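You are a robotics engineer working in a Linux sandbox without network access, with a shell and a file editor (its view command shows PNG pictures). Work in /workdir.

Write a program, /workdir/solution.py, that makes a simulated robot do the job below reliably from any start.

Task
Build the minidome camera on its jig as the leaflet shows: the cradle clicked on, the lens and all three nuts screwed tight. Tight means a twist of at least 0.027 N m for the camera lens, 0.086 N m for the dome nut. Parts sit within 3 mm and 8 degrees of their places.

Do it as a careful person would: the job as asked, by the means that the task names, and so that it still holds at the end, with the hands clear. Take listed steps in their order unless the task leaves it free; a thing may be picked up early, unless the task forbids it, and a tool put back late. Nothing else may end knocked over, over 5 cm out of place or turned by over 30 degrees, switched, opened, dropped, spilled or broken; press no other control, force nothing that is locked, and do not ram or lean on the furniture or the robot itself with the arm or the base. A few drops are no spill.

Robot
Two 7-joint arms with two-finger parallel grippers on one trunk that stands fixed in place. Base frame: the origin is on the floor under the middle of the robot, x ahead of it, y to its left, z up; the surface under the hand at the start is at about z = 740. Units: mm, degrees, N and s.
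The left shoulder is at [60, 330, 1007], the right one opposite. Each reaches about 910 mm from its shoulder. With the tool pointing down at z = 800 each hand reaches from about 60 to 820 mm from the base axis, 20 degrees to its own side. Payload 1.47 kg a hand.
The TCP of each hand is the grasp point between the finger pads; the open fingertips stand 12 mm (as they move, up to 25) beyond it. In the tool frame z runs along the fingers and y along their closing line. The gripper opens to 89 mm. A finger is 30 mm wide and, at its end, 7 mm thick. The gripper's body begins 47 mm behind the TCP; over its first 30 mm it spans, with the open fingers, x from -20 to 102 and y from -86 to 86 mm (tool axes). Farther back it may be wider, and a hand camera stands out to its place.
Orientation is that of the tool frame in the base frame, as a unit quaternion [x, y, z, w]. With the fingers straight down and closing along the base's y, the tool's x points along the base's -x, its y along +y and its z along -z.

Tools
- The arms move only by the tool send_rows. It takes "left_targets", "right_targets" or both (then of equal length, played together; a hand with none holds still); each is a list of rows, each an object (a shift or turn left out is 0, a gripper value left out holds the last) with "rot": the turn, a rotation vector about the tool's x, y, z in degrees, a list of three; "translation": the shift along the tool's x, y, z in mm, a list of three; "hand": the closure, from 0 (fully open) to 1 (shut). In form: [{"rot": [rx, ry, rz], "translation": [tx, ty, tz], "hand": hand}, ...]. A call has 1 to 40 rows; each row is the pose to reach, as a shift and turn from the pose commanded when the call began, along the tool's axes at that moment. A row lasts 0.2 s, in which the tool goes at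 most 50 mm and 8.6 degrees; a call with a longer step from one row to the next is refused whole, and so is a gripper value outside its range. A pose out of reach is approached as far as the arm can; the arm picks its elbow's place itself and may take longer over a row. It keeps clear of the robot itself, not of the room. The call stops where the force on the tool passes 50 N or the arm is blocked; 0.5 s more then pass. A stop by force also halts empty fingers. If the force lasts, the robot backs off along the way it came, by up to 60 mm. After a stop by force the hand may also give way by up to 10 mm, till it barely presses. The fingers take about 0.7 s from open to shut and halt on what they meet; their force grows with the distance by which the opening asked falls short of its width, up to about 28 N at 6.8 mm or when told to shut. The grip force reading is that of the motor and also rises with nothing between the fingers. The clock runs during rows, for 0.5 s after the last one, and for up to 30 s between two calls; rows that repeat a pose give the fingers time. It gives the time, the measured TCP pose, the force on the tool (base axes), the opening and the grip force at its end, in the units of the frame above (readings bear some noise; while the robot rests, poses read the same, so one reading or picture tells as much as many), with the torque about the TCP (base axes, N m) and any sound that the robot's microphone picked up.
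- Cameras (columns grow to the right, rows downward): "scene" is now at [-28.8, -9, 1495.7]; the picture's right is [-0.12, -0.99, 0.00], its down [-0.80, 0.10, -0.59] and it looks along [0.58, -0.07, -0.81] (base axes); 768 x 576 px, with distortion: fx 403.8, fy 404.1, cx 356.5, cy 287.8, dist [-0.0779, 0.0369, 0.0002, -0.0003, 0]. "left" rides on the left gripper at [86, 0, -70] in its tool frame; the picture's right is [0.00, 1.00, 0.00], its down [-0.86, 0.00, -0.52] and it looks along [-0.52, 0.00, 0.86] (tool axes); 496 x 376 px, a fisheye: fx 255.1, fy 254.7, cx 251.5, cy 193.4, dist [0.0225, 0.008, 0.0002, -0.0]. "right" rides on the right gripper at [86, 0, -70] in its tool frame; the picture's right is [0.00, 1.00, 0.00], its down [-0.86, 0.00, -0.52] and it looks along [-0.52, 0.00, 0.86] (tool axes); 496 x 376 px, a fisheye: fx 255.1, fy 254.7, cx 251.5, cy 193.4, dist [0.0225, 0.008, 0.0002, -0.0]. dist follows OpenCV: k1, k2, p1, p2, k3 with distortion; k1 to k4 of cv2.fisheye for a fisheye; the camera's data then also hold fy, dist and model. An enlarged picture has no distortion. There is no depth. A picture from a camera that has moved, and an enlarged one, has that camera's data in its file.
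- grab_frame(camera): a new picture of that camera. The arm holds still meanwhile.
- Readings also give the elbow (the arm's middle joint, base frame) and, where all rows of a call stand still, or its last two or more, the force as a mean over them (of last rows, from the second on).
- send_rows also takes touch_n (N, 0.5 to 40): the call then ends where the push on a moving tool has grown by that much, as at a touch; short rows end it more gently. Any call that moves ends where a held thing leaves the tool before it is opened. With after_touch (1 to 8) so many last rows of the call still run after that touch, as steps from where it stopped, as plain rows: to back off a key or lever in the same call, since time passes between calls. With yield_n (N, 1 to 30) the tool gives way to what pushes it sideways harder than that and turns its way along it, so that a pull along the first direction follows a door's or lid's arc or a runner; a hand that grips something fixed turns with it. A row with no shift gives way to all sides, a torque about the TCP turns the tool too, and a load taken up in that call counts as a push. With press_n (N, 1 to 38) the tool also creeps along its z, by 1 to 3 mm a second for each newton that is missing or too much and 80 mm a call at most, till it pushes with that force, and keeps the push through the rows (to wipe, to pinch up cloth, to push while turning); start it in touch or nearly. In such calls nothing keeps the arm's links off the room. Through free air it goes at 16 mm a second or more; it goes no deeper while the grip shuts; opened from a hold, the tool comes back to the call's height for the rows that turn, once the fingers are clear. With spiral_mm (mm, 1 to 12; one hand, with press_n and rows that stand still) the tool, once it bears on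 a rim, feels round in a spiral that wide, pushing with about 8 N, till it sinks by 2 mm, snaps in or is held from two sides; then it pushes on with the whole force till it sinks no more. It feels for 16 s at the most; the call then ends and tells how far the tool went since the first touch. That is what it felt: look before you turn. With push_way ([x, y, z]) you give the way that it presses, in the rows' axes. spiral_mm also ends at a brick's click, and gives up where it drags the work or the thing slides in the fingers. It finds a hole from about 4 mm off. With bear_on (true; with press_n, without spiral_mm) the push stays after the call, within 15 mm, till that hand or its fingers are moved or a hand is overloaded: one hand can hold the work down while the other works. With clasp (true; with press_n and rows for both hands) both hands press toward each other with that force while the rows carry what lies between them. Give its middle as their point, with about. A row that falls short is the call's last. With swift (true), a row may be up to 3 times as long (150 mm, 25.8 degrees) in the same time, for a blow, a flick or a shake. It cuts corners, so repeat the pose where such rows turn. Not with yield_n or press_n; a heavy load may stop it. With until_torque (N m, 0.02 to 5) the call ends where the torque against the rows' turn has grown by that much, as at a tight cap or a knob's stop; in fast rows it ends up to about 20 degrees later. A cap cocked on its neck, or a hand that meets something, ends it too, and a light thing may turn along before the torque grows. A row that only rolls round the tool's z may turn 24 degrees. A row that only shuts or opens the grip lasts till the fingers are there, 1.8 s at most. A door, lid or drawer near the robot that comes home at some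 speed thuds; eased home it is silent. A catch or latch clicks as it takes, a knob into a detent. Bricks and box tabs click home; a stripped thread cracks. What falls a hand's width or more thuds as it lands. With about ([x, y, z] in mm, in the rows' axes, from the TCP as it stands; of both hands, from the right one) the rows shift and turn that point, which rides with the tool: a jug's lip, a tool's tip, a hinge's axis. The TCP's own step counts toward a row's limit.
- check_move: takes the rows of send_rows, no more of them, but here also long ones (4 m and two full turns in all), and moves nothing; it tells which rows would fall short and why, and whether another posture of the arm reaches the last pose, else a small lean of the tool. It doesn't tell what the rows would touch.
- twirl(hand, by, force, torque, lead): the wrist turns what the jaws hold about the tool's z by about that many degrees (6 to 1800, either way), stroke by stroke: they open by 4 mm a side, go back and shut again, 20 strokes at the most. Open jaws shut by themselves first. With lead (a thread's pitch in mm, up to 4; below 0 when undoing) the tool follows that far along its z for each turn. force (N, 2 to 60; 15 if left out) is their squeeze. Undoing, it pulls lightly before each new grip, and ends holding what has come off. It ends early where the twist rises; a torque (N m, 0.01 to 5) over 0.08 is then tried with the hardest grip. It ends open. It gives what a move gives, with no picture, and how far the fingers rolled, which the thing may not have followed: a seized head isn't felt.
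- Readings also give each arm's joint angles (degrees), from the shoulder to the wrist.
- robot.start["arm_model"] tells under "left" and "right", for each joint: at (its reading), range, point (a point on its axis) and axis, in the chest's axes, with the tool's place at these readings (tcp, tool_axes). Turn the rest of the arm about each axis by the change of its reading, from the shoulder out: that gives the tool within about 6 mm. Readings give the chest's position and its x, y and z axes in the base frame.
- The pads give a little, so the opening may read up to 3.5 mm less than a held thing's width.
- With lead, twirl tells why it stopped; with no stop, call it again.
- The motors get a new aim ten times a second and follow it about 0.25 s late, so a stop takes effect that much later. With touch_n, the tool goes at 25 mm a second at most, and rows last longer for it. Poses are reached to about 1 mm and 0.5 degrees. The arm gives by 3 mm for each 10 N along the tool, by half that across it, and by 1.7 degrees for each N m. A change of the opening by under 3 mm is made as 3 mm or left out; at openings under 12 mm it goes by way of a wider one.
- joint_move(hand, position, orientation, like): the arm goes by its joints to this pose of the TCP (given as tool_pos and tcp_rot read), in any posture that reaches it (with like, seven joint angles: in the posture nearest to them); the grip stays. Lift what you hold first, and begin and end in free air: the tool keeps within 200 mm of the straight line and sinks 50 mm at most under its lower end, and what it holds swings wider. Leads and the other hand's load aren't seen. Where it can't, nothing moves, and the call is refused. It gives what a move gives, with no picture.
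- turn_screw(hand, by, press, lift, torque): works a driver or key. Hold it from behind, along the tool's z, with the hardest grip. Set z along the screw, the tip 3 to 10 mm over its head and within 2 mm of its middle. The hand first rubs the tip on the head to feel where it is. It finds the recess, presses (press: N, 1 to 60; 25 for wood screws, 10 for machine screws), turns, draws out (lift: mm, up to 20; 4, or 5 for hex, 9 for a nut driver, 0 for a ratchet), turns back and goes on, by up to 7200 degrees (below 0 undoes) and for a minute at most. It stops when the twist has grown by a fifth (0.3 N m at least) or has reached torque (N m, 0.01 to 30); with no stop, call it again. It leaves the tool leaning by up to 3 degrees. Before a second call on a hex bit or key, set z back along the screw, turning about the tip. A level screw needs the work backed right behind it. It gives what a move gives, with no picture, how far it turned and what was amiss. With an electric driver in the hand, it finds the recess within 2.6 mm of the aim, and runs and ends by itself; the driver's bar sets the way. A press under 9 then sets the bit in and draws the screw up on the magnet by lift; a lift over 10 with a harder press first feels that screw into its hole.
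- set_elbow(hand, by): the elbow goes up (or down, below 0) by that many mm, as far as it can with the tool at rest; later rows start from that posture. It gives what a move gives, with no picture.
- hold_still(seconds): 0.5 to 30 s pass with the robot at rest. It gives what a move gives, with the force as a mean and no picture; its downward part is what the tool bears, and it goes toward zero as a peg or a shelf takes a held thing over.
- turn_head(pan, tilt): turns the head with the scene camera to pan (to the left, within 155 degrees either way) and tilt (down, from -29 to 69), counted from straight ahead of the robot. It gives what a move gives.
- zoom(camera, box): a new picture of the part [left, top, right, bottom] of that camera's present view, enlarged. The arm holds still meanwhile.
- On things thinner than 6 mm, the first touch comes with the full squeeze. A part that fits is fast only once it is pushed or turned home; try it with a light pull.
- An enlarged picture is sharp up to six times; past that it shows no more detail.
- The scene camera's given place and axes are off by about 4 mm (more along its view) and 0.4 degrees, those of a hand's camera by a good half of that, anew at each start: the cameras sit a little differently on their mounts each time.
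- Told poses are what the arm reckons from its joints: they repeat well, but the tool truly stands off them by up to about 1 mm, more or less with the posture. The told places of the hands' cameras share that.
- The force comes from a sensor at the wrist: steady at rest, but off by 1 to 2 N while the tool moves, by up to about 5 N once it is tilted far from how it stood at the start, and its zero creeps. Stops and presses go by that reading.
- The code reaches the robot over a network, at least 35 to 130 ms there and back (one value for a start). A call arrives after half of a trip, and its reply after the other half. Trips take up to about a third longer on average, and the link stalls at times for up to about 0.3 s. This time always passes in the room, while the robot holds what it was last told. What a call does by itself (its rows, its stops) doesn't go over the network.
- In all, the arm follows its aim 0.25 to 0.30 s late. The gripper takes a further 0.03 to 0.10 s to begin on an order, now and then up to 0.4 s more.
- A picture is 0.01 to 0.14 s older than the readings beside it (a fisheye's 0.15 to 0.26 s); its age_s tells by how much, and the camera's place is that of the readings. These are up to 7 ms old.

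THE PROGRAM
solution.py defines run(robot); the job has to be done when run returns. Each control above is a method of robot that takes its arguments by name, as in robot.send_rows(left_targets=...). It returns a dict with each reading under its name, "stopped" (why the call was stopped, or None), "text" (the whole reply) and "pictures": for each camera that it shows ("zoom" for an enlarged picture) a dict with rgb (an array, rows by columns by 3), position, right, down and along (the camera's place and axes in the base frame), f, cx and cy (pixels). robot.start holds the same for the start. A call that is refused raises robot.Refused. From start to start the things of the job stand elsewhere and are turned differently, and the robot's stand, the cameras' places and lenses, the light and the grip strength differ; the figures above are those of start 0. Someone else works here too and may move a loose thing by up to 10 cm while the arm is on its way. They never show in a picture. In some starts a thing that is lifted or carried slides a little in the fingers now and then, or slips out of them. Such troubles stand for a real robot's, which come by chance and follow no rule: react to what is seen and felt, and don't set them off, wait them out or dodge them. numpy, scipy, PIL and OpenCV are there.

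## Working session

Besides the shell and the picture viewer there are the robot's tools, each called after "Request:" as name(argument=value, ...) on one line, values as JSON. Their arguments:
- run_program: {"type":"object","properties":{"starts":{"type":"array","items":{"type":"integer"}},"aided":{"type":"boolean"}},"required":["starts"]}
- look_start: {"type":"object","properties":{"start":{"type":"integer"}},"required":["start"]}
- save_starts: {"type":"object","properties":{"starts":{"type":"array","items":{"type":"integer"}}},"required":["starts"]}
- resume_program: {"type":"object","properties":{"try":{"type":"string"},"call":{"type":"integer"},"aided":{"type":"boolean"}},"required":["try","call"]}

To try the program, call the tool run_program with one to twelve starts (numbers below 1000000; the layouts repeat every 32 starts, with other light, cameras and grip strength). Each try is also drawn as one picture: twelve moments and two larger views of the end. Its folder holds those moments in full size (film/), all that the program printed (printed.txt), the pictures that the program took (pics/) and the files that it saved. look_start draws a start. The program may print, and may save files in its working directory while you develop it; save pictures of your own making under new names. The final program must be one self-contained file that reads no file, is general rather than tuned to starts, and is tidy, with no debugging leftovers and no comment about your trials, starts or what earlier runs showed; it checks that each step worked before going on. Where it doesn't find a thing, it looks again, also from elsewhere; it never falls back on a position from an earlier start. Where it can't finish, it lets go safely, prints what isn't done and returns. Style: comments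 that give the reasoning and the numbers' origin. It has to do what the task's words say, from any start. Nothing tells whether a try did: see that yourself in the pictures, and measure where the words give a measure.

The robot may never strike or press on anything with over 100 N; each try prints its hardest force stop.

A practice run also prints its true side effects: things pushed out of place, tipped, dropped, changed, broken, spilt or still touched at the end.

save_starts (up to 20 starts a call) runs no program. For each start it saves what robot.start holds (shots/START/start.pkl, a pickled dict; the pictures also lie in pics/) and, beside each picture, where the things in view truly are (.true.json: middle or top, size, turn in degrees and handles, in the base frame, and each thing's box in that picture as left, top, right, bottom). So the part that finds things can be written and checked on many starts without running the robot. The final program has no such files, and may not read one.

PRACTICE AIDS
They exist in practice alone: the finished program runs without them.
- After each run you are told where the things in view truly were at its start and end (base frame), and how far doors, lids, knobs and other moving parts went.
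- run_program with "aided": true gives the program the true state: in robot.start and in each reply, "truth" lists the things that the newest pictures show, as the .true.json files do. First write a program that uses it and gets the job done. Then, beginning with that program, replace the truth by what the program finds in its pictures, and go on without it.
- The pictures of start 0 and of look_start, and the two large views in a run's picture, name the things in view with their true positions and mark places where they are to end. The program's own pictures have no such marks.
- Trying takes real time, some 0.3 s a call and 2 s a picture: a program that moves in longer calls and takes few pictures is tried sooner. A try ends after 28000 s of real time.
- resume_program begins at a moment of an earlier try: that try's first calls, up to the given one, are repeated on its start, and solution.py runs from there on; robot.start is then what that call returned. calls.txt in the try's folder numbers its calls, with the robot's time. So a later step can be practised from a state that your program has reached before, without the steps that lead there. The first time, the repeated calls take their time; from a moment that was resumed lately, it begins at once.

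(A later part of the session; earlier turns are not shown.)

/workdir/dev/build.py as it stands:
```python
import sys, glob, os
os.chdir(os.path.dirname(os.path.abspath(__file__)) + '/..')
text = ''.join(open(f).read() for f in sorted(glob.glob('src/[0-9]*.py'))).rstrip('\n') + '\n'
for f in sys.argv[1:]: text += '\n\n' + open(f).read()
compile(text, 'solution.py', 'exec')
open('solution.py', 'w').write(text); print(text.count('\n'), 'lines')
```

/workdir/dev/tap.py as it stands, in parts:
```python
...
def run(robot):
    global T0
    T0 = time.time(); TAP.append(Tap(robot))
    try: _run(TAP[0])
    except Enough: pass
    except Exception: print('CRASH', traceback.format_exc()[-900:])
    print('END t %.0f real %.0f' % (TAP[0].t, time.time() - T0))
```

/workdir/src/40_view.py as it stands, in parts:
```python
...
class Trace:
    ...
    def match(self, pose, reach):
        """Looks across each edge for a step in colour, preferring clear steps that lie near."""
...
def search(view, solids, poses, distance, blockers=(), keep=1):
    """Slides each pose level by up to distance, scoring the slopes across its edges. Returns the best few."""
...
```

```bash
cd /workdir && printf 'KEEP = True\nSTOP = 9\n' > /tmp/tail9.py && cp /tmp/tail.py dev/old_tail.py && python3 dev/build.py dev/tap.py /tmp/tail9.py && cat > dev/log.py <<'E'
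"""log.py run[_start] [-a] -> concise log"""
import sys, glob, re
for f in sorted(glob.glob('/workdir/runs/%s*/printed.txt' % sys.argv[1])):
    print('#####', f.split('/')[-2])
    for l in open(f):
        l = l.rstrip()
        call = re.match(r' +\d+ +\d+s [lr] ', l)
        if '-a' in sys.argv: print(l[:190])
        elif '-s' in sys.argv:
            if re.search('Trouble|CRASH|END|Not done|built|ASKEW|MISSING|TURNED|left the tool|lenient|Stopped|Error', l) or (call and 'stopped' in l and 'TOUCH' not in l): print(l[:190])
        elif not call and 'twist' not in l or call and ('heard' in l or 'stopped' in l and 'TOUCH' not in l): print(l[:170])
E
```

```text
1993 lines
```

Request:
run_program(starts=[0,5])

```text
start 0: the program ran to its end; ended at 414 s after 282 calls; force stops 0; side effects: none; picture: runs/025_start0/film.png
truly, at the start (base frame, mm): dome base middle [450.0, -53.0, 756.0], turned 93.0 degrees; blue sealing ring middle [748.0, 151.0, 754.0], turned -90.0 degrees; camera board middle [607.0, 177.0, 746.0], turned -30.0 degrees; sensor block middle [340.0, 188.0, 750.0], turned 99.0 degrees; infrared ring middle [361.0, -315.0, 744.0], turned -104.0 degrees; lens hood middle [840.0, -314.0, 745.0], turned -23.0 degrees; dome cover middle [746.0, -187.0, 768.0], turned -73.0 degrees; sensor cradle middle [541.0, 70.0, 749.0], turned 94.0 degrees; camera lens middle [558.0, -299.0, 749.0], turned 53.0 degrees; dome nut middle [711.0, -382.0, 747.0], turned -92.0 degrees; dome nut middle [666.0, -344.0, 747.0], turned -66.0 degrees; dome nut middle [577.0, -159.0, 747.0], turned 57.0 degrees
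truly, at the end (base frame, mm): dome base middle [650.0, -39.0, 768.0], turned -90.0 degrees; blue sealing ring middle [647.0, -39.0, 766.0], turned -91.0 degrees; camera board middle [648.0, -39.0, 770.0], turned -92.0 degrees; sensor block middle [648.0, -39.0, 788.0], turned 86.0 degrees; infrared ring middle [648.0, -39.0, 797.0], turned -89.0 degrees; lens hood middle [648.0, -39.0, 807.0], turned 13.0 degrees; dome cover middle [658.0, -39.0, 796.0], turned -90.0 degrees; sensor cradle middle [648.0, -39.0, 776.0], turned 88.0 degrees; camera lens middle [648.0, -39.0, 803.0], turned 80.0 degrees; dome nut middle [711.0, -382.0, 747.0], turned -92.0 degrees; dome nut middle [666.0, -344.0, 747.0], turned -66.0 degrees; dome nut middle [577.0, -159.0, 747.0], turned 57.0 degrees
1/0 
      see 262 hood set ok [646.98 -39.64 801.1 ] moved [0.06 0.09 0.   0.  ] | L 0.85 z+1.2 F 0.85 z+1.2 l0.2 | 0.3s
  263   383s r 1 rows  -> [647.8, -39.2, 865.2] F[-0.1, -0.3, 0.0] Tz0.000 w39.1/0 
== mount cover after call 263 t 383 real 414
   plan right tilt 0 0.1s yaw -163 -> 180 goal [647.82 -38.01 768.  ] [12. 53. -0. 54.  0. 74. -5.] 
  264   385s r joint_move  dq 0 -> [737.5, -191.7, 875.1] F[-0.4, -0.7, 0.1] Tz0.010 w39.1/0 
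  265   386s r 1 rows hand 0.18  -> [737.1, -191.4, 875.4] F[0.1, -0.4, 0.3] Tz0.010 w73.1/0 
      see 266 cover loose ok [ 735.71 -190.53  740.  ] moved [-1.42  0.44  0.    0.03] | L 0.85 z+0.9 F 0.85 z+0.7 l0.3 | 0.4s
  267   388s r 4 rows  -> [735.5, -190.7, 824.6] F[0.0, -0.1, 0.1] Tz0.000 w73.1/0 
      see 268 cover loose ok [ 735.62 -190.5   740.  ] moved [-0.09  0.03  0.    0.01] | L 0.87 z+0.7 F 0.87 z+0.6 l0.3 | 0.3s
  269   389s r 1 rows  -> [736.2, -190.5, 820.8] F[0.3, -0.5, 0.3] Tz0.000 w73.1/0 
  270   392s r 13 rows {'touch_n': 6} -> [735.8, -190.9, 775.3] F[0.0, -0.4, 0.2] Tz0.000 w73.1/0 
  271   394s r 3 rows hand 1.00  -> [735.8, -190.8, 775.5] F[-0.1, -0.3, 0.3] Tz0.010 w58.8/27 
  272   397s r 13 rows  -> [648.1, -37.8, 833.2] F[0.1, -0.3, -0.8] Tz0.010 w58.8/27 
      see 273 cover held ok [647.86 -37.92 797.7 ] moved [-0.18  0.01  0.    0.15] | L 0.87 z+0.7 F 0.87 z+0.6 l0.3 | 0.4s
      sight 273 base [646.97 -39.13 752.  ] moved [-0.85 -1.12 -0.25] rise 0.49 sup 0.77
  274   399s r 3 rows  -> [647.4, -39.0, 822.1] F[-0.1, -0.2, -0.8] Tz0.000 w58.8/27 
  275   403s r 15 rows {'touch_n': 4.0} -> [647.5, -38.7, 803.7] F[-0.1, -0.4, 0.1] Tz0.010 w58.8/27 stopped in row 15 (right hand): TOUCH
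  276   404s r 3 rows {'touch_n': 4.0} -> [647.5, -38.7, 803.7] F[-0.1, -0.3, 0.1] Tz0.010 w58.8/26 stopped in row 3 (right hand): TOUCH
      lowered to 0.2
  277   406s r 1 rows hand 0.18  -> [647.5, -38.6, 803.7] F[0.0, -0.1, -0.2] Tz0.000 w73.1/0 
  278   407s r 6 rows  -> [647.6, -38.9, 860.4] F[-0.1, -0.5, 0.1] Tz-0.010 w73.1/0 
      see 279 cover set ok [647.12 -38.89 768.  ] moved [0.15 0.24 0.   0.17] | L 0.85 z+0.7 F 0.85 z+0.6 l0.3 | 0.7s
  280   409s r 1 rows  -> [647.5, -39.3, 865.5] F[-0.3, -0.3, -0.2] Tz0.010 w73.1/0 
  281   410s r 1 rows hand 0.11  -> [647.5, -39.3, 865.2] F[-0.1, -0.2, -0.2] Tz0.000 w79.2/0 
  282   414s r joint_move  dq 1 -> [350.0, -304.7, 1180.1] F[0.1, -0.2, 0.2] Tz0.000 w79.2/0 
Not done: the dome nut, the dome nut, the dome nut, tightening the nuts
END t 414 real 445

start 5: the program ran to its end; ended at 180 s after 140 calls; force stops 0; side effects: none; picture: runs/025_start5/film.png
truly, at the start (base frame, mm): dome base middle [503.0, 317.0, 756.0], turned -5.0 degrees; blue sealing ring middle [748.0, 101.0, 754.0], turned -90.0 degrees; camera board middle [665.0, -66.0, 758.0], turned -120.0 degrees; sensor block middle [379.0, 78.0, 750.0], turned -92.0 degrees; infrared ring middle [677.0, -370.0, 744.0], turned 120.0 degrees; lens hood middle [456.0, -346.0, 745.0], turned 19.0 degrees; dome cover middle [689.0, -269.0, 768.0], turned -88.0 degrees; sensor cradle middle [622.0, 160.0, 749.0], turned 160.0 degrees; camera lens middle [427.0, -297.0, 749.0], turned -110.0 degrees; dome nut middle [593.0, -443.0, 747.0], turned 131.0 degrees; dome nut middle [769.0, -81.0, 747.0], turned -152.0 degrees; dome nut middle [804.0, -173.0, 747.0], turned -64.0 degrees; yellow network plug middle [661.0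, 376.0, 746.0], turned -90.0 degrees
truly, at the end (base frame, mm): dome base middle [503.0, 317.0, 756.0], turned -5.0 degrees; blue sealing ring middle [748.0, 101.0, 754.0], turned -90.0 degrees; camera board middle [665.0, -66.0, 758.0], turned -120.0 degrees; sensor block middle [379.0, 78.0, 750.0], turned -92.0 degrees; infrared ring middle [677.0, -370.0, 744.0], turned 120.0 degrees; lens hood middle [456.0, -346.0, 745.0], turned 19.0 degrees; dome cover middle [689.0, -269.0, 768.0], turned -88.0 degrees; sensor cradle middle [622.0, 160.0, 749.0], turned 160.0 degrees; camera lens middle [427.0, -297.0, 749.0], turned -110.0 degrees; dome nut middle [593.0, -443.0, 747.0], turned 131.0 degrees; dome nut middle [769.0, -81.0, 747.0], turned -152.0 degrees; dome nut middle [804.0, -173.0, 747.0], turned -64.0 degrees
882.2] F[-0.2, -0.2, 0.3] Tz-0.010 w88.4/0 
  107   143s r 1 rows hand 0.00  -> [665.8, -66.1, 882.0] F[0.0, 0.0, 0.1] Tz-0.010 w88.4/0 
      see 108 board loose ok ASKEW 4.2 [663.9  -64.85 750.8 ] moved [-1.64  1.26 -1.2  -1.67] | L 0.73 z-3.7 F 0.82 z-1.2 l4.2 | 0.3s
Trouble: no way to take the camera board
  109   145s r 1 rows hand 0.00  -> [665.8, -66.1, 882.0] F[0.2, -0.1, -0.1] Tz-0.020 w88.4/0 
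  110   149s r joint_move  dq 1 -> [349.6, -304.8, 1179.9] F[0.1, -0.3, 0.2] Tz0.000 w88.4/0 
  111   150s r turn_head {'pan': -8.0, 'tilt': 50} -> [349.9, -304.6, 1179.9] F[0.0, -0.2, 0.2] Tz0.000 w88.4/0 
   stock base(501,318) cover(679,-271) ring(749,102) board?(666,-66) ir(677,-373) nut(592,-446) nut(806,-174) nut(770,-81) cradle(622,161) block(377,79) hood(454,-348) lens(425,-300)  wall -535
  121   160s r joint_move  dq 1 -> [665.1, -65.8, 881.2] F[-0.1, -0.2, -0.3] Tz0.010 w88.4/0 
  122   161s r 1 rows hand 0.00  -> [664.9, -66.0, 881.7] F[-0.3, -0.3, 0.1] Tz0.010 w88.4/0 
      see 123 board loose ok ASKEW 5.1 [663.14 -66.25 750.39] moved [-2.42 -0.1  -1.61 -0.54] | L 0.71 z+1.5 F 0.78 z-1.6 l5.1 | 0.3s
Trouble: no way to take the camera board
  124   162s r 1 rows hand 0.00  -> [664.9, -66.0, 881.7] F[-0.1, -0.1, 0.2] Tz0.010 w88.4/0 
  125   164s r joint_move  dq 1 -> [349.6, -304.7, 1180.6] F[0.2, -0.3, 0.2] Tz-0.010 w88.4/0 
  126   166s r turn_head {'pan': -8.0, 'tilt': 50} -> [350.1, -304.6, 1180.4] F[-0.1, -0.7, 0.1] Tz-0.010 w88.4/0 
   stock base(501,318) cover(679,-271) ring(749,102) board?(666,-66) ir(677,-373) nut(592,-446) nut(806,-174) nut(770,-81) cradle(622,161) block(377,79) hood(454,-348) lens(425,-300)  wall -535
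  136   176s r joint_move  dq 1 -> [666.1, -65.9, 881.3] F[-0.2, -0.2, -0.3] Tz0.010 w88.4/0 
  137   176s r 1 rows hand 0.00  -> [666.0, -66.2, 881.6] F[-0.5, -0.5, -0.1] Tz0.000 w88.4/0 
      see 138 board loose ok ASKEW 5.0 [662.28 -66.71 748.61] moved [-3.27 -0.56 -3.39 -1.45] | L 0.71 z-3.0 F 0.81 z-3.4 l5.0 | 0.3s
Trouble: no way to take the camera board
Stopped: no further way to try
  139   178s r 1 rows hand 0.00  -> [666.0, -66.2, 881.7] F[-0.2, -0.2, -0.1] Tz0.000 w88.4/0 
  140   180s r joint_move  dq 1 -> [349.7, -305.5, 1179.3] F[-0.3, 0.1, -0.1] Tz0.010 w88.4/0 
Not done: the dome base, the sealing ring, the camera board, the sensor cradle, the sensor block, the camera lens, the infrared ring, the lens hood, the dome cover, the dome nut, the dome nut, the dome nut, tightening the nuts
END t 180 real 230
```

```bash
cd /workdir && wc -l src/*.py && ls dev runs | head -80
```

```text
   85 src/10_geom.py
  141 src/20_solid.py
  130 src/30_parts.py
  205 src/40_view.py
  119 src/45_survey.py
  124 src/50_arm.py
  143 src/60_drive.py
  191 src/70_plan.py
  199 src/75_bench.py
   64 src/78_strokes.py
  463 src/80_job.py
 1864 total
dev:
base.py
build.py
collect.py
collect2.py
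dims.pkl
dims.py
ed.py
lib.py
log.py
mos.py
offline.py
old_tail.py
ov.py
shapes0.py
src_v1
src_v2
t_survey.py
tap.py

runs:
002_start0
003_start0
004_start0
005_start0
005_start13
005_start2
005_start7
006_start0
006_start10
006_start12
006_start13
006_start14
006_start33
006_start35
006_start38
006_start4
006_start43
006_start5
006_start8
007_start2
007_start9
008_start9
009_start2
009_start9
010_start9
011_start9
012_start14
012_start15
013_start14
013_start15
014_start14
015_start14
016_start14
016_start9
017_start9
018_start0
018_start9
019_start9
020_start9
021_start9
022_start9
023_start9
024_start9
025_start0
025_start5
```

```bash
cd /workdir && cat src/00* src/10_geom.py src/20_solid.py src/30_parts.py 2>/dev/null
```

```text
import contextlib
import itertools
from collections import namedtuple

import cv2
import numpy as np
from scipy import ndimage
from scipy.spatial.transform import Rotation


# ---------------------------------------------------------------- poses (4 x 4 matrices, mm and degrees)

def shift(x=0.0, y=0.0, z=0.0):
    pose = np.eye(4)
    pose[:3, 3] = x, y, z
    return pose


def turn(x=0.0, y=0.0, z=0.0):
    """A pure turn, given as a rotation vector."""
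    pose = np.eye(4)
    pose[:3, :3] = cv2.Rodrigues(np.radians([x, y, z]).astype(float))[0]
    return pose


def upright(place, yaw=0.0):
    return shift(*place) @ turn(z=yaw)


def inverse(pose):
    back = np.eye(4)
    back[:3, :3] = pose[:3, :3].T
    back[:3, 3] = -pose[:3, :3].T @ pose[:3, 3]
    return back


def carry(pose, points):
    return np.asarray(points, float) @ pose[:3, :3].T + pose[:3, 3]


def rotvec(pose):
    return np.degrees(Rotation.from_matrix(pose[:3, :3]).as_rotvec())


def yaw_of(pose):
    return np.degrees(np.arctan2(pose[1, 0] - pose[0, 1], pose[0, 0] + pose[1, 1]))


def lean_of(pose):
    """Angle between the pose's z axis and the vertical."""
    return np.degrees(np.arccos(np.clip(pose[2, 2], -1, 1)))


def bearing(start, end):
    return np.degrees(np.arctan2(end[1] - start[1], end[0] - start[0]))


def nudged(pose, step):
    """The pose shifted by step[:3] and turned about its own origin by step[3:], both along the base axes."""
    moved = turn(*step[3:]) @ pose
    moved[:3, 3] = pose[:3, 3] + step[:3]
    return moved


def gap(start, end):
    """The step for which nudged(start, step) is end."""
    return np.r_[end[:3, 3] - start[:3, 3], rotvec(end @ inverse(start))]


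def raised(pose, height):
    return shift(z=height) @ pose


def wrapped(angle, period=360.0):
    return (angle + period / 2) % period - period / 2


def polar(radius, angle):
    return radius * np.array([np.cos(np.radians(angle)), np.sin(np.radians(angle))])


def norm(vector):
    return float(np.linalg.norm(vector))


# ---------------------------------------------------------------- shapes

class Solid:
    """A profile of (radius, height) corners, listed anticlockwise, swept round an upright axis.

    With a core (half sizes in x and y) the sweep follows a rectangle at that radius from the core:
    its corners are round, or sharp if square is set. That covers discs, rings, boxes, trays and lugs.
    """

    def __init__(self, profile, at=None, core=(0.0, 0.0), square=False):
        self.profile = np.array(profile, float)
        self.at = np.eye(4) if at is None else at
        self.back = inverse(self.at)
        self.core, self.square = np.array(core, float), square
        self.low = np.r_[-self.core - self.profile[:, 0].max(), self.profile[:, 1].min()]
        self.high = np.r_[self.core + self.profile[:, 0].max(), self.profile[:, 1].max()]

    def contains(self, points):
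        local = carry(self.back, points)
        inside = np.all((local > self.low) & (local < self.high), axis=1)
        local = local[inside]
        out = np.maximum(np.abs(local[:, :2]) - self.core, 0.0)
        radius = (out.max(axis=1) if self.square else np.hypot(*out.T)) + 1e-6
        odd = np.zeros(len(local), bool)
        for (r0, z0), (r1, z1) in zip(self.profile, np.roll(self.profile, -1, axis=0)):
            if z0 != z1:
                spans = (local[:, 2] >= z0) != (local[:, 2] >= z1)
                odd ^= spans & (radius < r0 + (local[:, 2] - z0) * (r1 - r0) / (z1 - z0))
        inside[inside] = odd
        return inside

    def _round_trip(self, radius, spacing):
        """Points of the sweep at one radius, and the outward direction at each."""
        points, outward = [], []
        sides = self.core + (radius if self.square else 0.0)
        for quarter in range(4):
            normal = np.round(polar(1, 90 * quarter))
            length = sides[1 - quarter % 2]
            count = int(round(2 * length / spacing))
            along = ((np.arange(count) + 0.5) / max(count, 1) * 2 - 1) * length
            points.append(normal * (self.core + radius) + np.outer(along, [-normal[1], normal[0]]))
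            outward.append(np.tile(normal, (count, 1)))
            if not self.square:
                count = max(2, int(round(radius * np.pi / 2 / spacing)))
                arc = polar(1, 90 * (quarter + (np.arange(count) + 0.5) / count)).T
                points.append(np.sign(arc) * self.core + radius * arc)
                outward.append(arc)
        return np.vstack(points), np.vstack(outward)

    def edges(self, eye, spacing):
        """Points on all creases and on the outline seen from eye: (point, direction, a point just inside)."""
        eye = carry(self.back, eye)
        found = []
        before, after = np.roll(self.profile, 1, axis=0), np.roll(self.profile, -1, axis=0)
        for earlier, corner, later in zip(before, self.profile, after):
            come, go = corner - earlier, later - corner
            come, go = come / norm(come), go / norm(go)
            if corner[0] > 0:
                flat, outward = self._round_trip(corner[0], spacing)
                inward = np.array([-come[1] - go[1], come[0] + go[0]])
                ones = np.ones((len(flat), 1))
                found.append((np.c_[flat, corner[1] * ones], np.c_[-outward[:, 1], outward[:, 0], 0 * ones],
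                              np.c_[inward[0] * outward, inward[1] * ones]))
            if go[1] == 0 or max(corner[0], later[0]) == 0:
                continue
            count = max(1, int(round(norm(later - corner) / spacing)))
            line = corner + np.outer((np.arange(count) + 0.5) / count, later - corner)
            for signs in ((1, 1), (-1, 1), (-1, -1), (1, -1)):
                ways = [np.array(signs, float)] if self.square else self._grazing(eye, signs, line.mean(0), go)
                for way in ways:
                    found.append((np.c_[self.core * signs + np.outer(line[:, 0], way), line[:, 1]],
                                  np.tile(np.r_[go[0] * way, go[1]], (count, 1)),
                                  np.tile(np.r_[-go[1] * way, go[0]], (count, 1))))
        points, directions, inward = (np.vstack(column) for column in zip(*found))
        return carry(self.at, points), directions @ self.at[:3, :3].T, carry(self.at, points + 0.2 * inward)

    def _grazing(self, eye, signs, middle, slope):
        """Directions, within one round corner, in which a line of sight grazes the flank."""
        toward = eye[:2] - self.core * signs
        cosine = (middle[0] - slope[0] / slope[1] * (middle[1] - eye[2])) / max(norm(toward), 1e-6)
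        if abs(cosine) >= 1:
            return []
        facing, spread = bearing((0, 0), toward), np.degrees(np.arccos(cosine))
        return [way for way in (polar(1, facing + spread), polar(1, facing - spread)) if np.all(way * signs > 0)]


def rod(radius, bottom, top, at=None, chamfer=0.0, **shape):
    cap = [(radius, top - chamfer), (radius - chamfer, top)] if chamfer else [(radius, top)]
    return Solid([(0, bottom), (radius, bottom), *cap, (0, top)], at, **shape)


def box(length, width, bottom, top, at=None, chamfer=0.0):
    half = min(length, width) / 2
    return rod(half, bottom, top, at, chamfer, core=(length / 2 - half, width / 2 - half), square=True)


def inside_any(solids, points):
    inside = np.zeros(len(points), bool)
    for solid in solids:
        inside |= solid.contains(points)
    return inside


def moved(solids, pose):
    return [Solid(s.profile, pose @ s.at, s.core, s.square) for s in solids]


def outline(solids):
    """Points all over the creases of a shape, enough to span its hull."""
    return np.vstack([solid.edges(solid.at[:3, 3] + [0, 0, 1000], 2.0)[0] for solid in solids])


def in_sight(points, eye, solids):
    """Which points the eye can see: steps along each line of sight, finer near the point."""
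    toward = eye - points
    toward /= np.linalg.norm(toward, axis=1, keepdims=True)
    steps = np.r_[0.3, 0.7, 1.2, 2:12:1.0, 12:40:2.0, 40:120:4.0]
    free = np.ones(len(points), bool)
    for solid in solids:
        # Only the lines that cross the solid's bounding box need to be stepped along.
        start, way = carry(solid.back, points), toward @ solid.at[:3, :3] + 1e-9
        first, second = (solid.low - start) / way, (solid.high - start) / way
        enter, leave = np.minimum(first, second).max(axis=1), np.maximum(first, second).min(axis=1)
        line, step = np.nonzero((steps > enter[:, None]) & (steps < leave[:, None]) & free[:, None])
        free[line[solid.contains(points[line] + toward[line] * steps[step, None])]] = False
    return free


def visible_edges(solids, eye, spacing, blockers=()):
    """Points and directions of the edges that the eye sees; seams within a joined body are no edges."""
    points, directions = [], []
    for solid in solids:
        on_edge, direction, within = solid.edges(eye, spacing)
        real = ~inside_any([other for other in solids if other is not solid], within)
        points.append(on_edge[real])
        directions.append(direction[real])
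    points, directions = np.vstack(points), np.vstack(directions)
    seen = in_sight(points, eye, [*solids, *blockers])
    return points[seen], directions[seen]


# ---------------------------------------------------------------- the parts, as measured (mm)
# A part's origin is the middle of its underside. Assembled, its x axis points away from the gland.

THIRDS = (0, 120, 240)
PINS = ((15, 15), (-6, -15))
STUD_CIRCLE, STUD_TOP = 54.0, 31.5


def radial(radius, angle):
    return turn(z=angle) @ shift(radius)


def tube(inner, outer, bottom, top, at=None):
    return Solid([(inner, bottom), (outer, bottom), (outer, top), (inner, top)], at)


def spot(radius, height, at=None):
    """A flat round mark."""
    return rod(radius, height - 0.02, height, at)


def peg(radius, bottom, top, tip, taper, at):
    return Solid([(0, bottom), (radius, bottom), (radius, top - taper), (tip, top), (0, top)], at)


class Kind:
    """One sort of part: its shape, how the fingers take it, and where it sits above the jig's top.

    period is the turn after which it looks the same (0 if it is round). width is what the fingers close on, with
    their tips at the height tip, aside and across from its middle; ways are the hand's turns that fit its sides.
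    seat is the height of its underside when it is home. Above that, it first meets what takes it at guide, is let
    go at drop where the fingers can go no lower, and rests at proud until it is clicked or screwed home.
    """

    def __init__(self, name, solids, period, width, tip, seat, guide, ways=range(0, 360, 15), aside=0.0,
                 across=(0.0,), drop=0.0, proud=0.0, grips=None, thread=None, bulk=None):
        self.name, self.solids, self.period, self.seat, self.guide = name, solids, period, seat, guide
        self.width, self.tip, self.ways, self.aside, self.across = width, tip, ways, aside, across
        self.drop, self.proud, self.thread, self.bulk = drop, proud, thread, bulk or solids
        self.grips = grips or (width + 2, width - 2, 0)      # fingers that come at full speed flick a light part away
        self.points = outline(self.bulk)
        self.height, self.radius = self.points[:, 2].max(), np.hypot(*self.points[:, :2].T).max()
        self.large = self.radius > 25


# free: degrees that a part can be turned blindly, a little short of its stop. torque: the twist to reach, in N m.
# stiffness: how fast the twist may grow, in N m a degree. swings: how far the hand may turn each way, the best first.
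Thread = namedtuple('Thread', 'free torque stiffness swings')
SIDES = (0, 90, 180, 270)

# The jig's origin is the middle of its four screws, on its top.
JIG = [box(153.8, 158.4, -12, 0),
       *[rod(2.85, 0, 0.6, shift(x, y)) for x in (-67.6, 67.6) for y in (-70, 70)],
       *[peg(4, 0, 10, 2.25, 2.9, shift(x, side * y)) for side in (1, -1)
         for x, y in ((49.65, 13.6), (21.65, 41.6), (-16.55, 51.9), (-40.15, 38.3))]]
JIG_HEIGHT = RACK_HEIGHT = 12.0       # the rack is what the sealing ring waits on
NEST = shift(-2.35)

# The base is taken across its 84 mm drum, 4.3 mm off the middle: there the fingers pass between lugs and pegs.
BASE = Kind('dome base', [
    Solid([(0, 0), (42, 0), (42, 12), (34.55, 12), (34.55, 15.5), (31.9, 15.5), (31.9, 5), (0, 5)]),
    *[rod(9, 0, 11.9, radial(STUD_CIRCLE - 5, angle), core=(5, 0)) for angle in THIRDS],
    *[peg(2.5, 11.9, STUD_TOP, 1.4, 1.9, radial(STUD_CIRCLE, angle)) for angle in THIRDS],
    *[Solid([(0, 5), (3.85, 5), (3.85, 12), (2, 12), (2, 16.9), (0.9, 19.1), (0, 19.1)], shift(*at)) for at in PINS],
    *[rod(2.9, 5, 12, shift(*at)) for at in ((15, -15), (-15, 15), (-16, -15))],
    peg(5.5, 0, 17.3, 3, 4.8, shift(-41.5, 0, 6.3) @ turn(y=-90))],
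    period=360, width=84, tip=6.5, seat=0, guide=10, ways=(0, 180), aside=4.3, drop=1.0)
# The sealing ring squashes at 1 N and is pinched by its wall, 37 mm off its middle.
SEAL = Kind('sealing ring', [tube(36, 41, 0, 4)],
            period=0, width=7.5, tip=0.4, seat=12, guide=3.5, across=(37, -37), drop=2.5)
# The board is too thin for its edges and is taken by its plug.
BOARD = Kind('camera board', [
    box(42, 42, 0, 2), box(14, 14, 2, 12, chamfer=1.3), box(4.5, 18, 2, 7, shift(-18.5, 3)),
    box(12, 5, 2, 3, shift(-1.9, 17.7)), box(5, 12, 2, 3, shift(17.8, 0)), box(8, 5, 2, 3, shift(8.2, -17.7)),
    *[spot(2.8, 2.3, shift(*at)) for at in PINS]],
    period=360, width=14, tip=5.8, seat=12, guide=7.1, ways=(0, 180), aside=1.5, drop=2.0)
CRADLE = Kind('sensor cradle', [
    box(24, 24, 0, 10),
    Solid([(0, 10), (14.8, 10), (14.8, 19), (13.57, 19), (12.36, 17.8), (12.36, 12.2), (0, 12.2)], square=True)],
    period=90, width=29.6, tip=7.5, seat=14, guide=10, ways=SIDES, proud=1.3)
BLOCK = Kind('sensor block', [
    box(24, 24, 0, 14.9), box(5, 5, 14.9, 15.2),
    Solid([(6.23, 14.9), (8.48, 14.9), (8.48, 19.9), (7.04, 19.9), (6.23, 19.05)])],
    period=90, width=24, tip=7.8, seat=26.2, guide=6.8, ways=SIDES)
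# The lens has three turns to go, onto a hard stop. Tight is 0.027 N m; the wrist's sensor alone scatters by that much.
LENS = Kind('camera lens', [Solid([(0, 0), (6.1, 0), (6.1, 3.8), (8, 3.8), (8, 16.4), (7.3, 17.7), (5.8, 17.7),
                                   (0, 17.7)])],
            period=0, width=16, tip=5.5, seat=42.3, guide=3.8, proud=1.8, thread=Thread(950, 0.09, 0.02, (60, 37, 25)))
INFRARED = Kind('infrared ring', [
    tube(9.1, 19.95, 0, 7.95), *[spot(2.1, 8.5, radial(16.27, angle)) for angle in range(0, 360, 30)]],
    period=30, width=39.9, tip=1.5, seat=41.1, guide=19)
# The hood is soft: squeezed by 0.7 mm it is held, and its bore still clears the lens.
HOOD = Kind('lens hood', [Solid([(8.63, 0), (12.47, 0), (12.47, 10.9), (9.45, 10.9), (8.63, 10.1)])],
            period=0, width=24.9, tip=2.0, seat=49.1, guide=11, grips=(28.2, 24.2))
# The clear dome gives no edges to rely on, but it is in the way, and it is what the fingers take.
COVER = Kind('dome cover', [
    Solid([(34, 0), (42, 0), (42, 6), (26.8, 12), (26.7, 12), (26.7, 6)]),
    *[tube(2.93, 9, 0, 5.9, radial(STUD_CIRCLE, angle)) for angle in THIRDS],
    *[box(9, 16, 0, 5.9, radial(45, angle)) for angle in THIRDS]],
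    period=120, width=58.8, tip=13.5, seat=16, guide=15.5,
    bulk=[*[rod(*step) for step in ((42, 0, 7), (37, 7, 9), (33, 9, 11), (29.4, 11, 37), (27, 37, 46), (21, 46, 55.5))],
          *[rod(9, 0, 5.9, radial(STUD_CIRCLE - 5, angle), core=(5, 0)) for angle in THIRDS]])
# A nut has almost six turns to go and then squeezes the seal. Tight is 0.086 N m; its thread sticks and slips by 0.03.
NUT = Kind('dome nut', [Solid([(2.82, 0), (6, 0), (6, 3.9), (8.5, 3.9), (8.5, 14), (2.82, 14)])],
           period=0, width=17, tip=6.5, seat=21.9, guide=9.6, proud=4.5, thread=Thread(2000, 0.14, 0.002, (50, 37, 25)))

ORDER = (BASE, SEAL, BOARD, CRADLE, BLOCK, LENS, INFRARED, HOOD, COVER, NUT, NUT, NUT)      # the leaflet's steps
SITS_ON = {SEAL: BASE, BOARD: BASE, CRADLE: BOARD, BLOCK: CRADLE, LENS: BLOCK, INFRARED: LENS, HOOD: LENS,
           COVER: BASE, NUT: BASE}
CLOSED = BASE.solids + moved(COVER.solids, shift(z=COVER.seat))      # the base with the cover on it


def fingers(opening):
    """The two fingertips in the tool frame: a 2 mm pad on a slightly larger plate."""
    solids = []
    for side in (1, -1):
        at = shift(0, side * opening / 2, tip_depth(opening)) @ turn(x=-90 * side)
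        solids += [rod(3.4, 0, 2.05, shift(z=-21.1) @ at, core=(11.4, 15.6)),
                   rod(4.3, 2.05, 7.05, shift(z=-20.7) @ at, core=(11.65, 15.7))]
    return solids


def knuckles(opening):
    """What else of the gripper can hide things from the hand camera."""
    tip, half = tip_depth(opening), opening / 2
    return [box(56, 104, -90, -47),
            *[box(20, 6.5, tip - 50, tip - 9, shift(0, side * (half + 10.4))) for side in (1, -1)],
            *[box(24, 34, tip - 70, tip - 39, shift(0, side * (half + 17))) for side in (1, -1)]]
```

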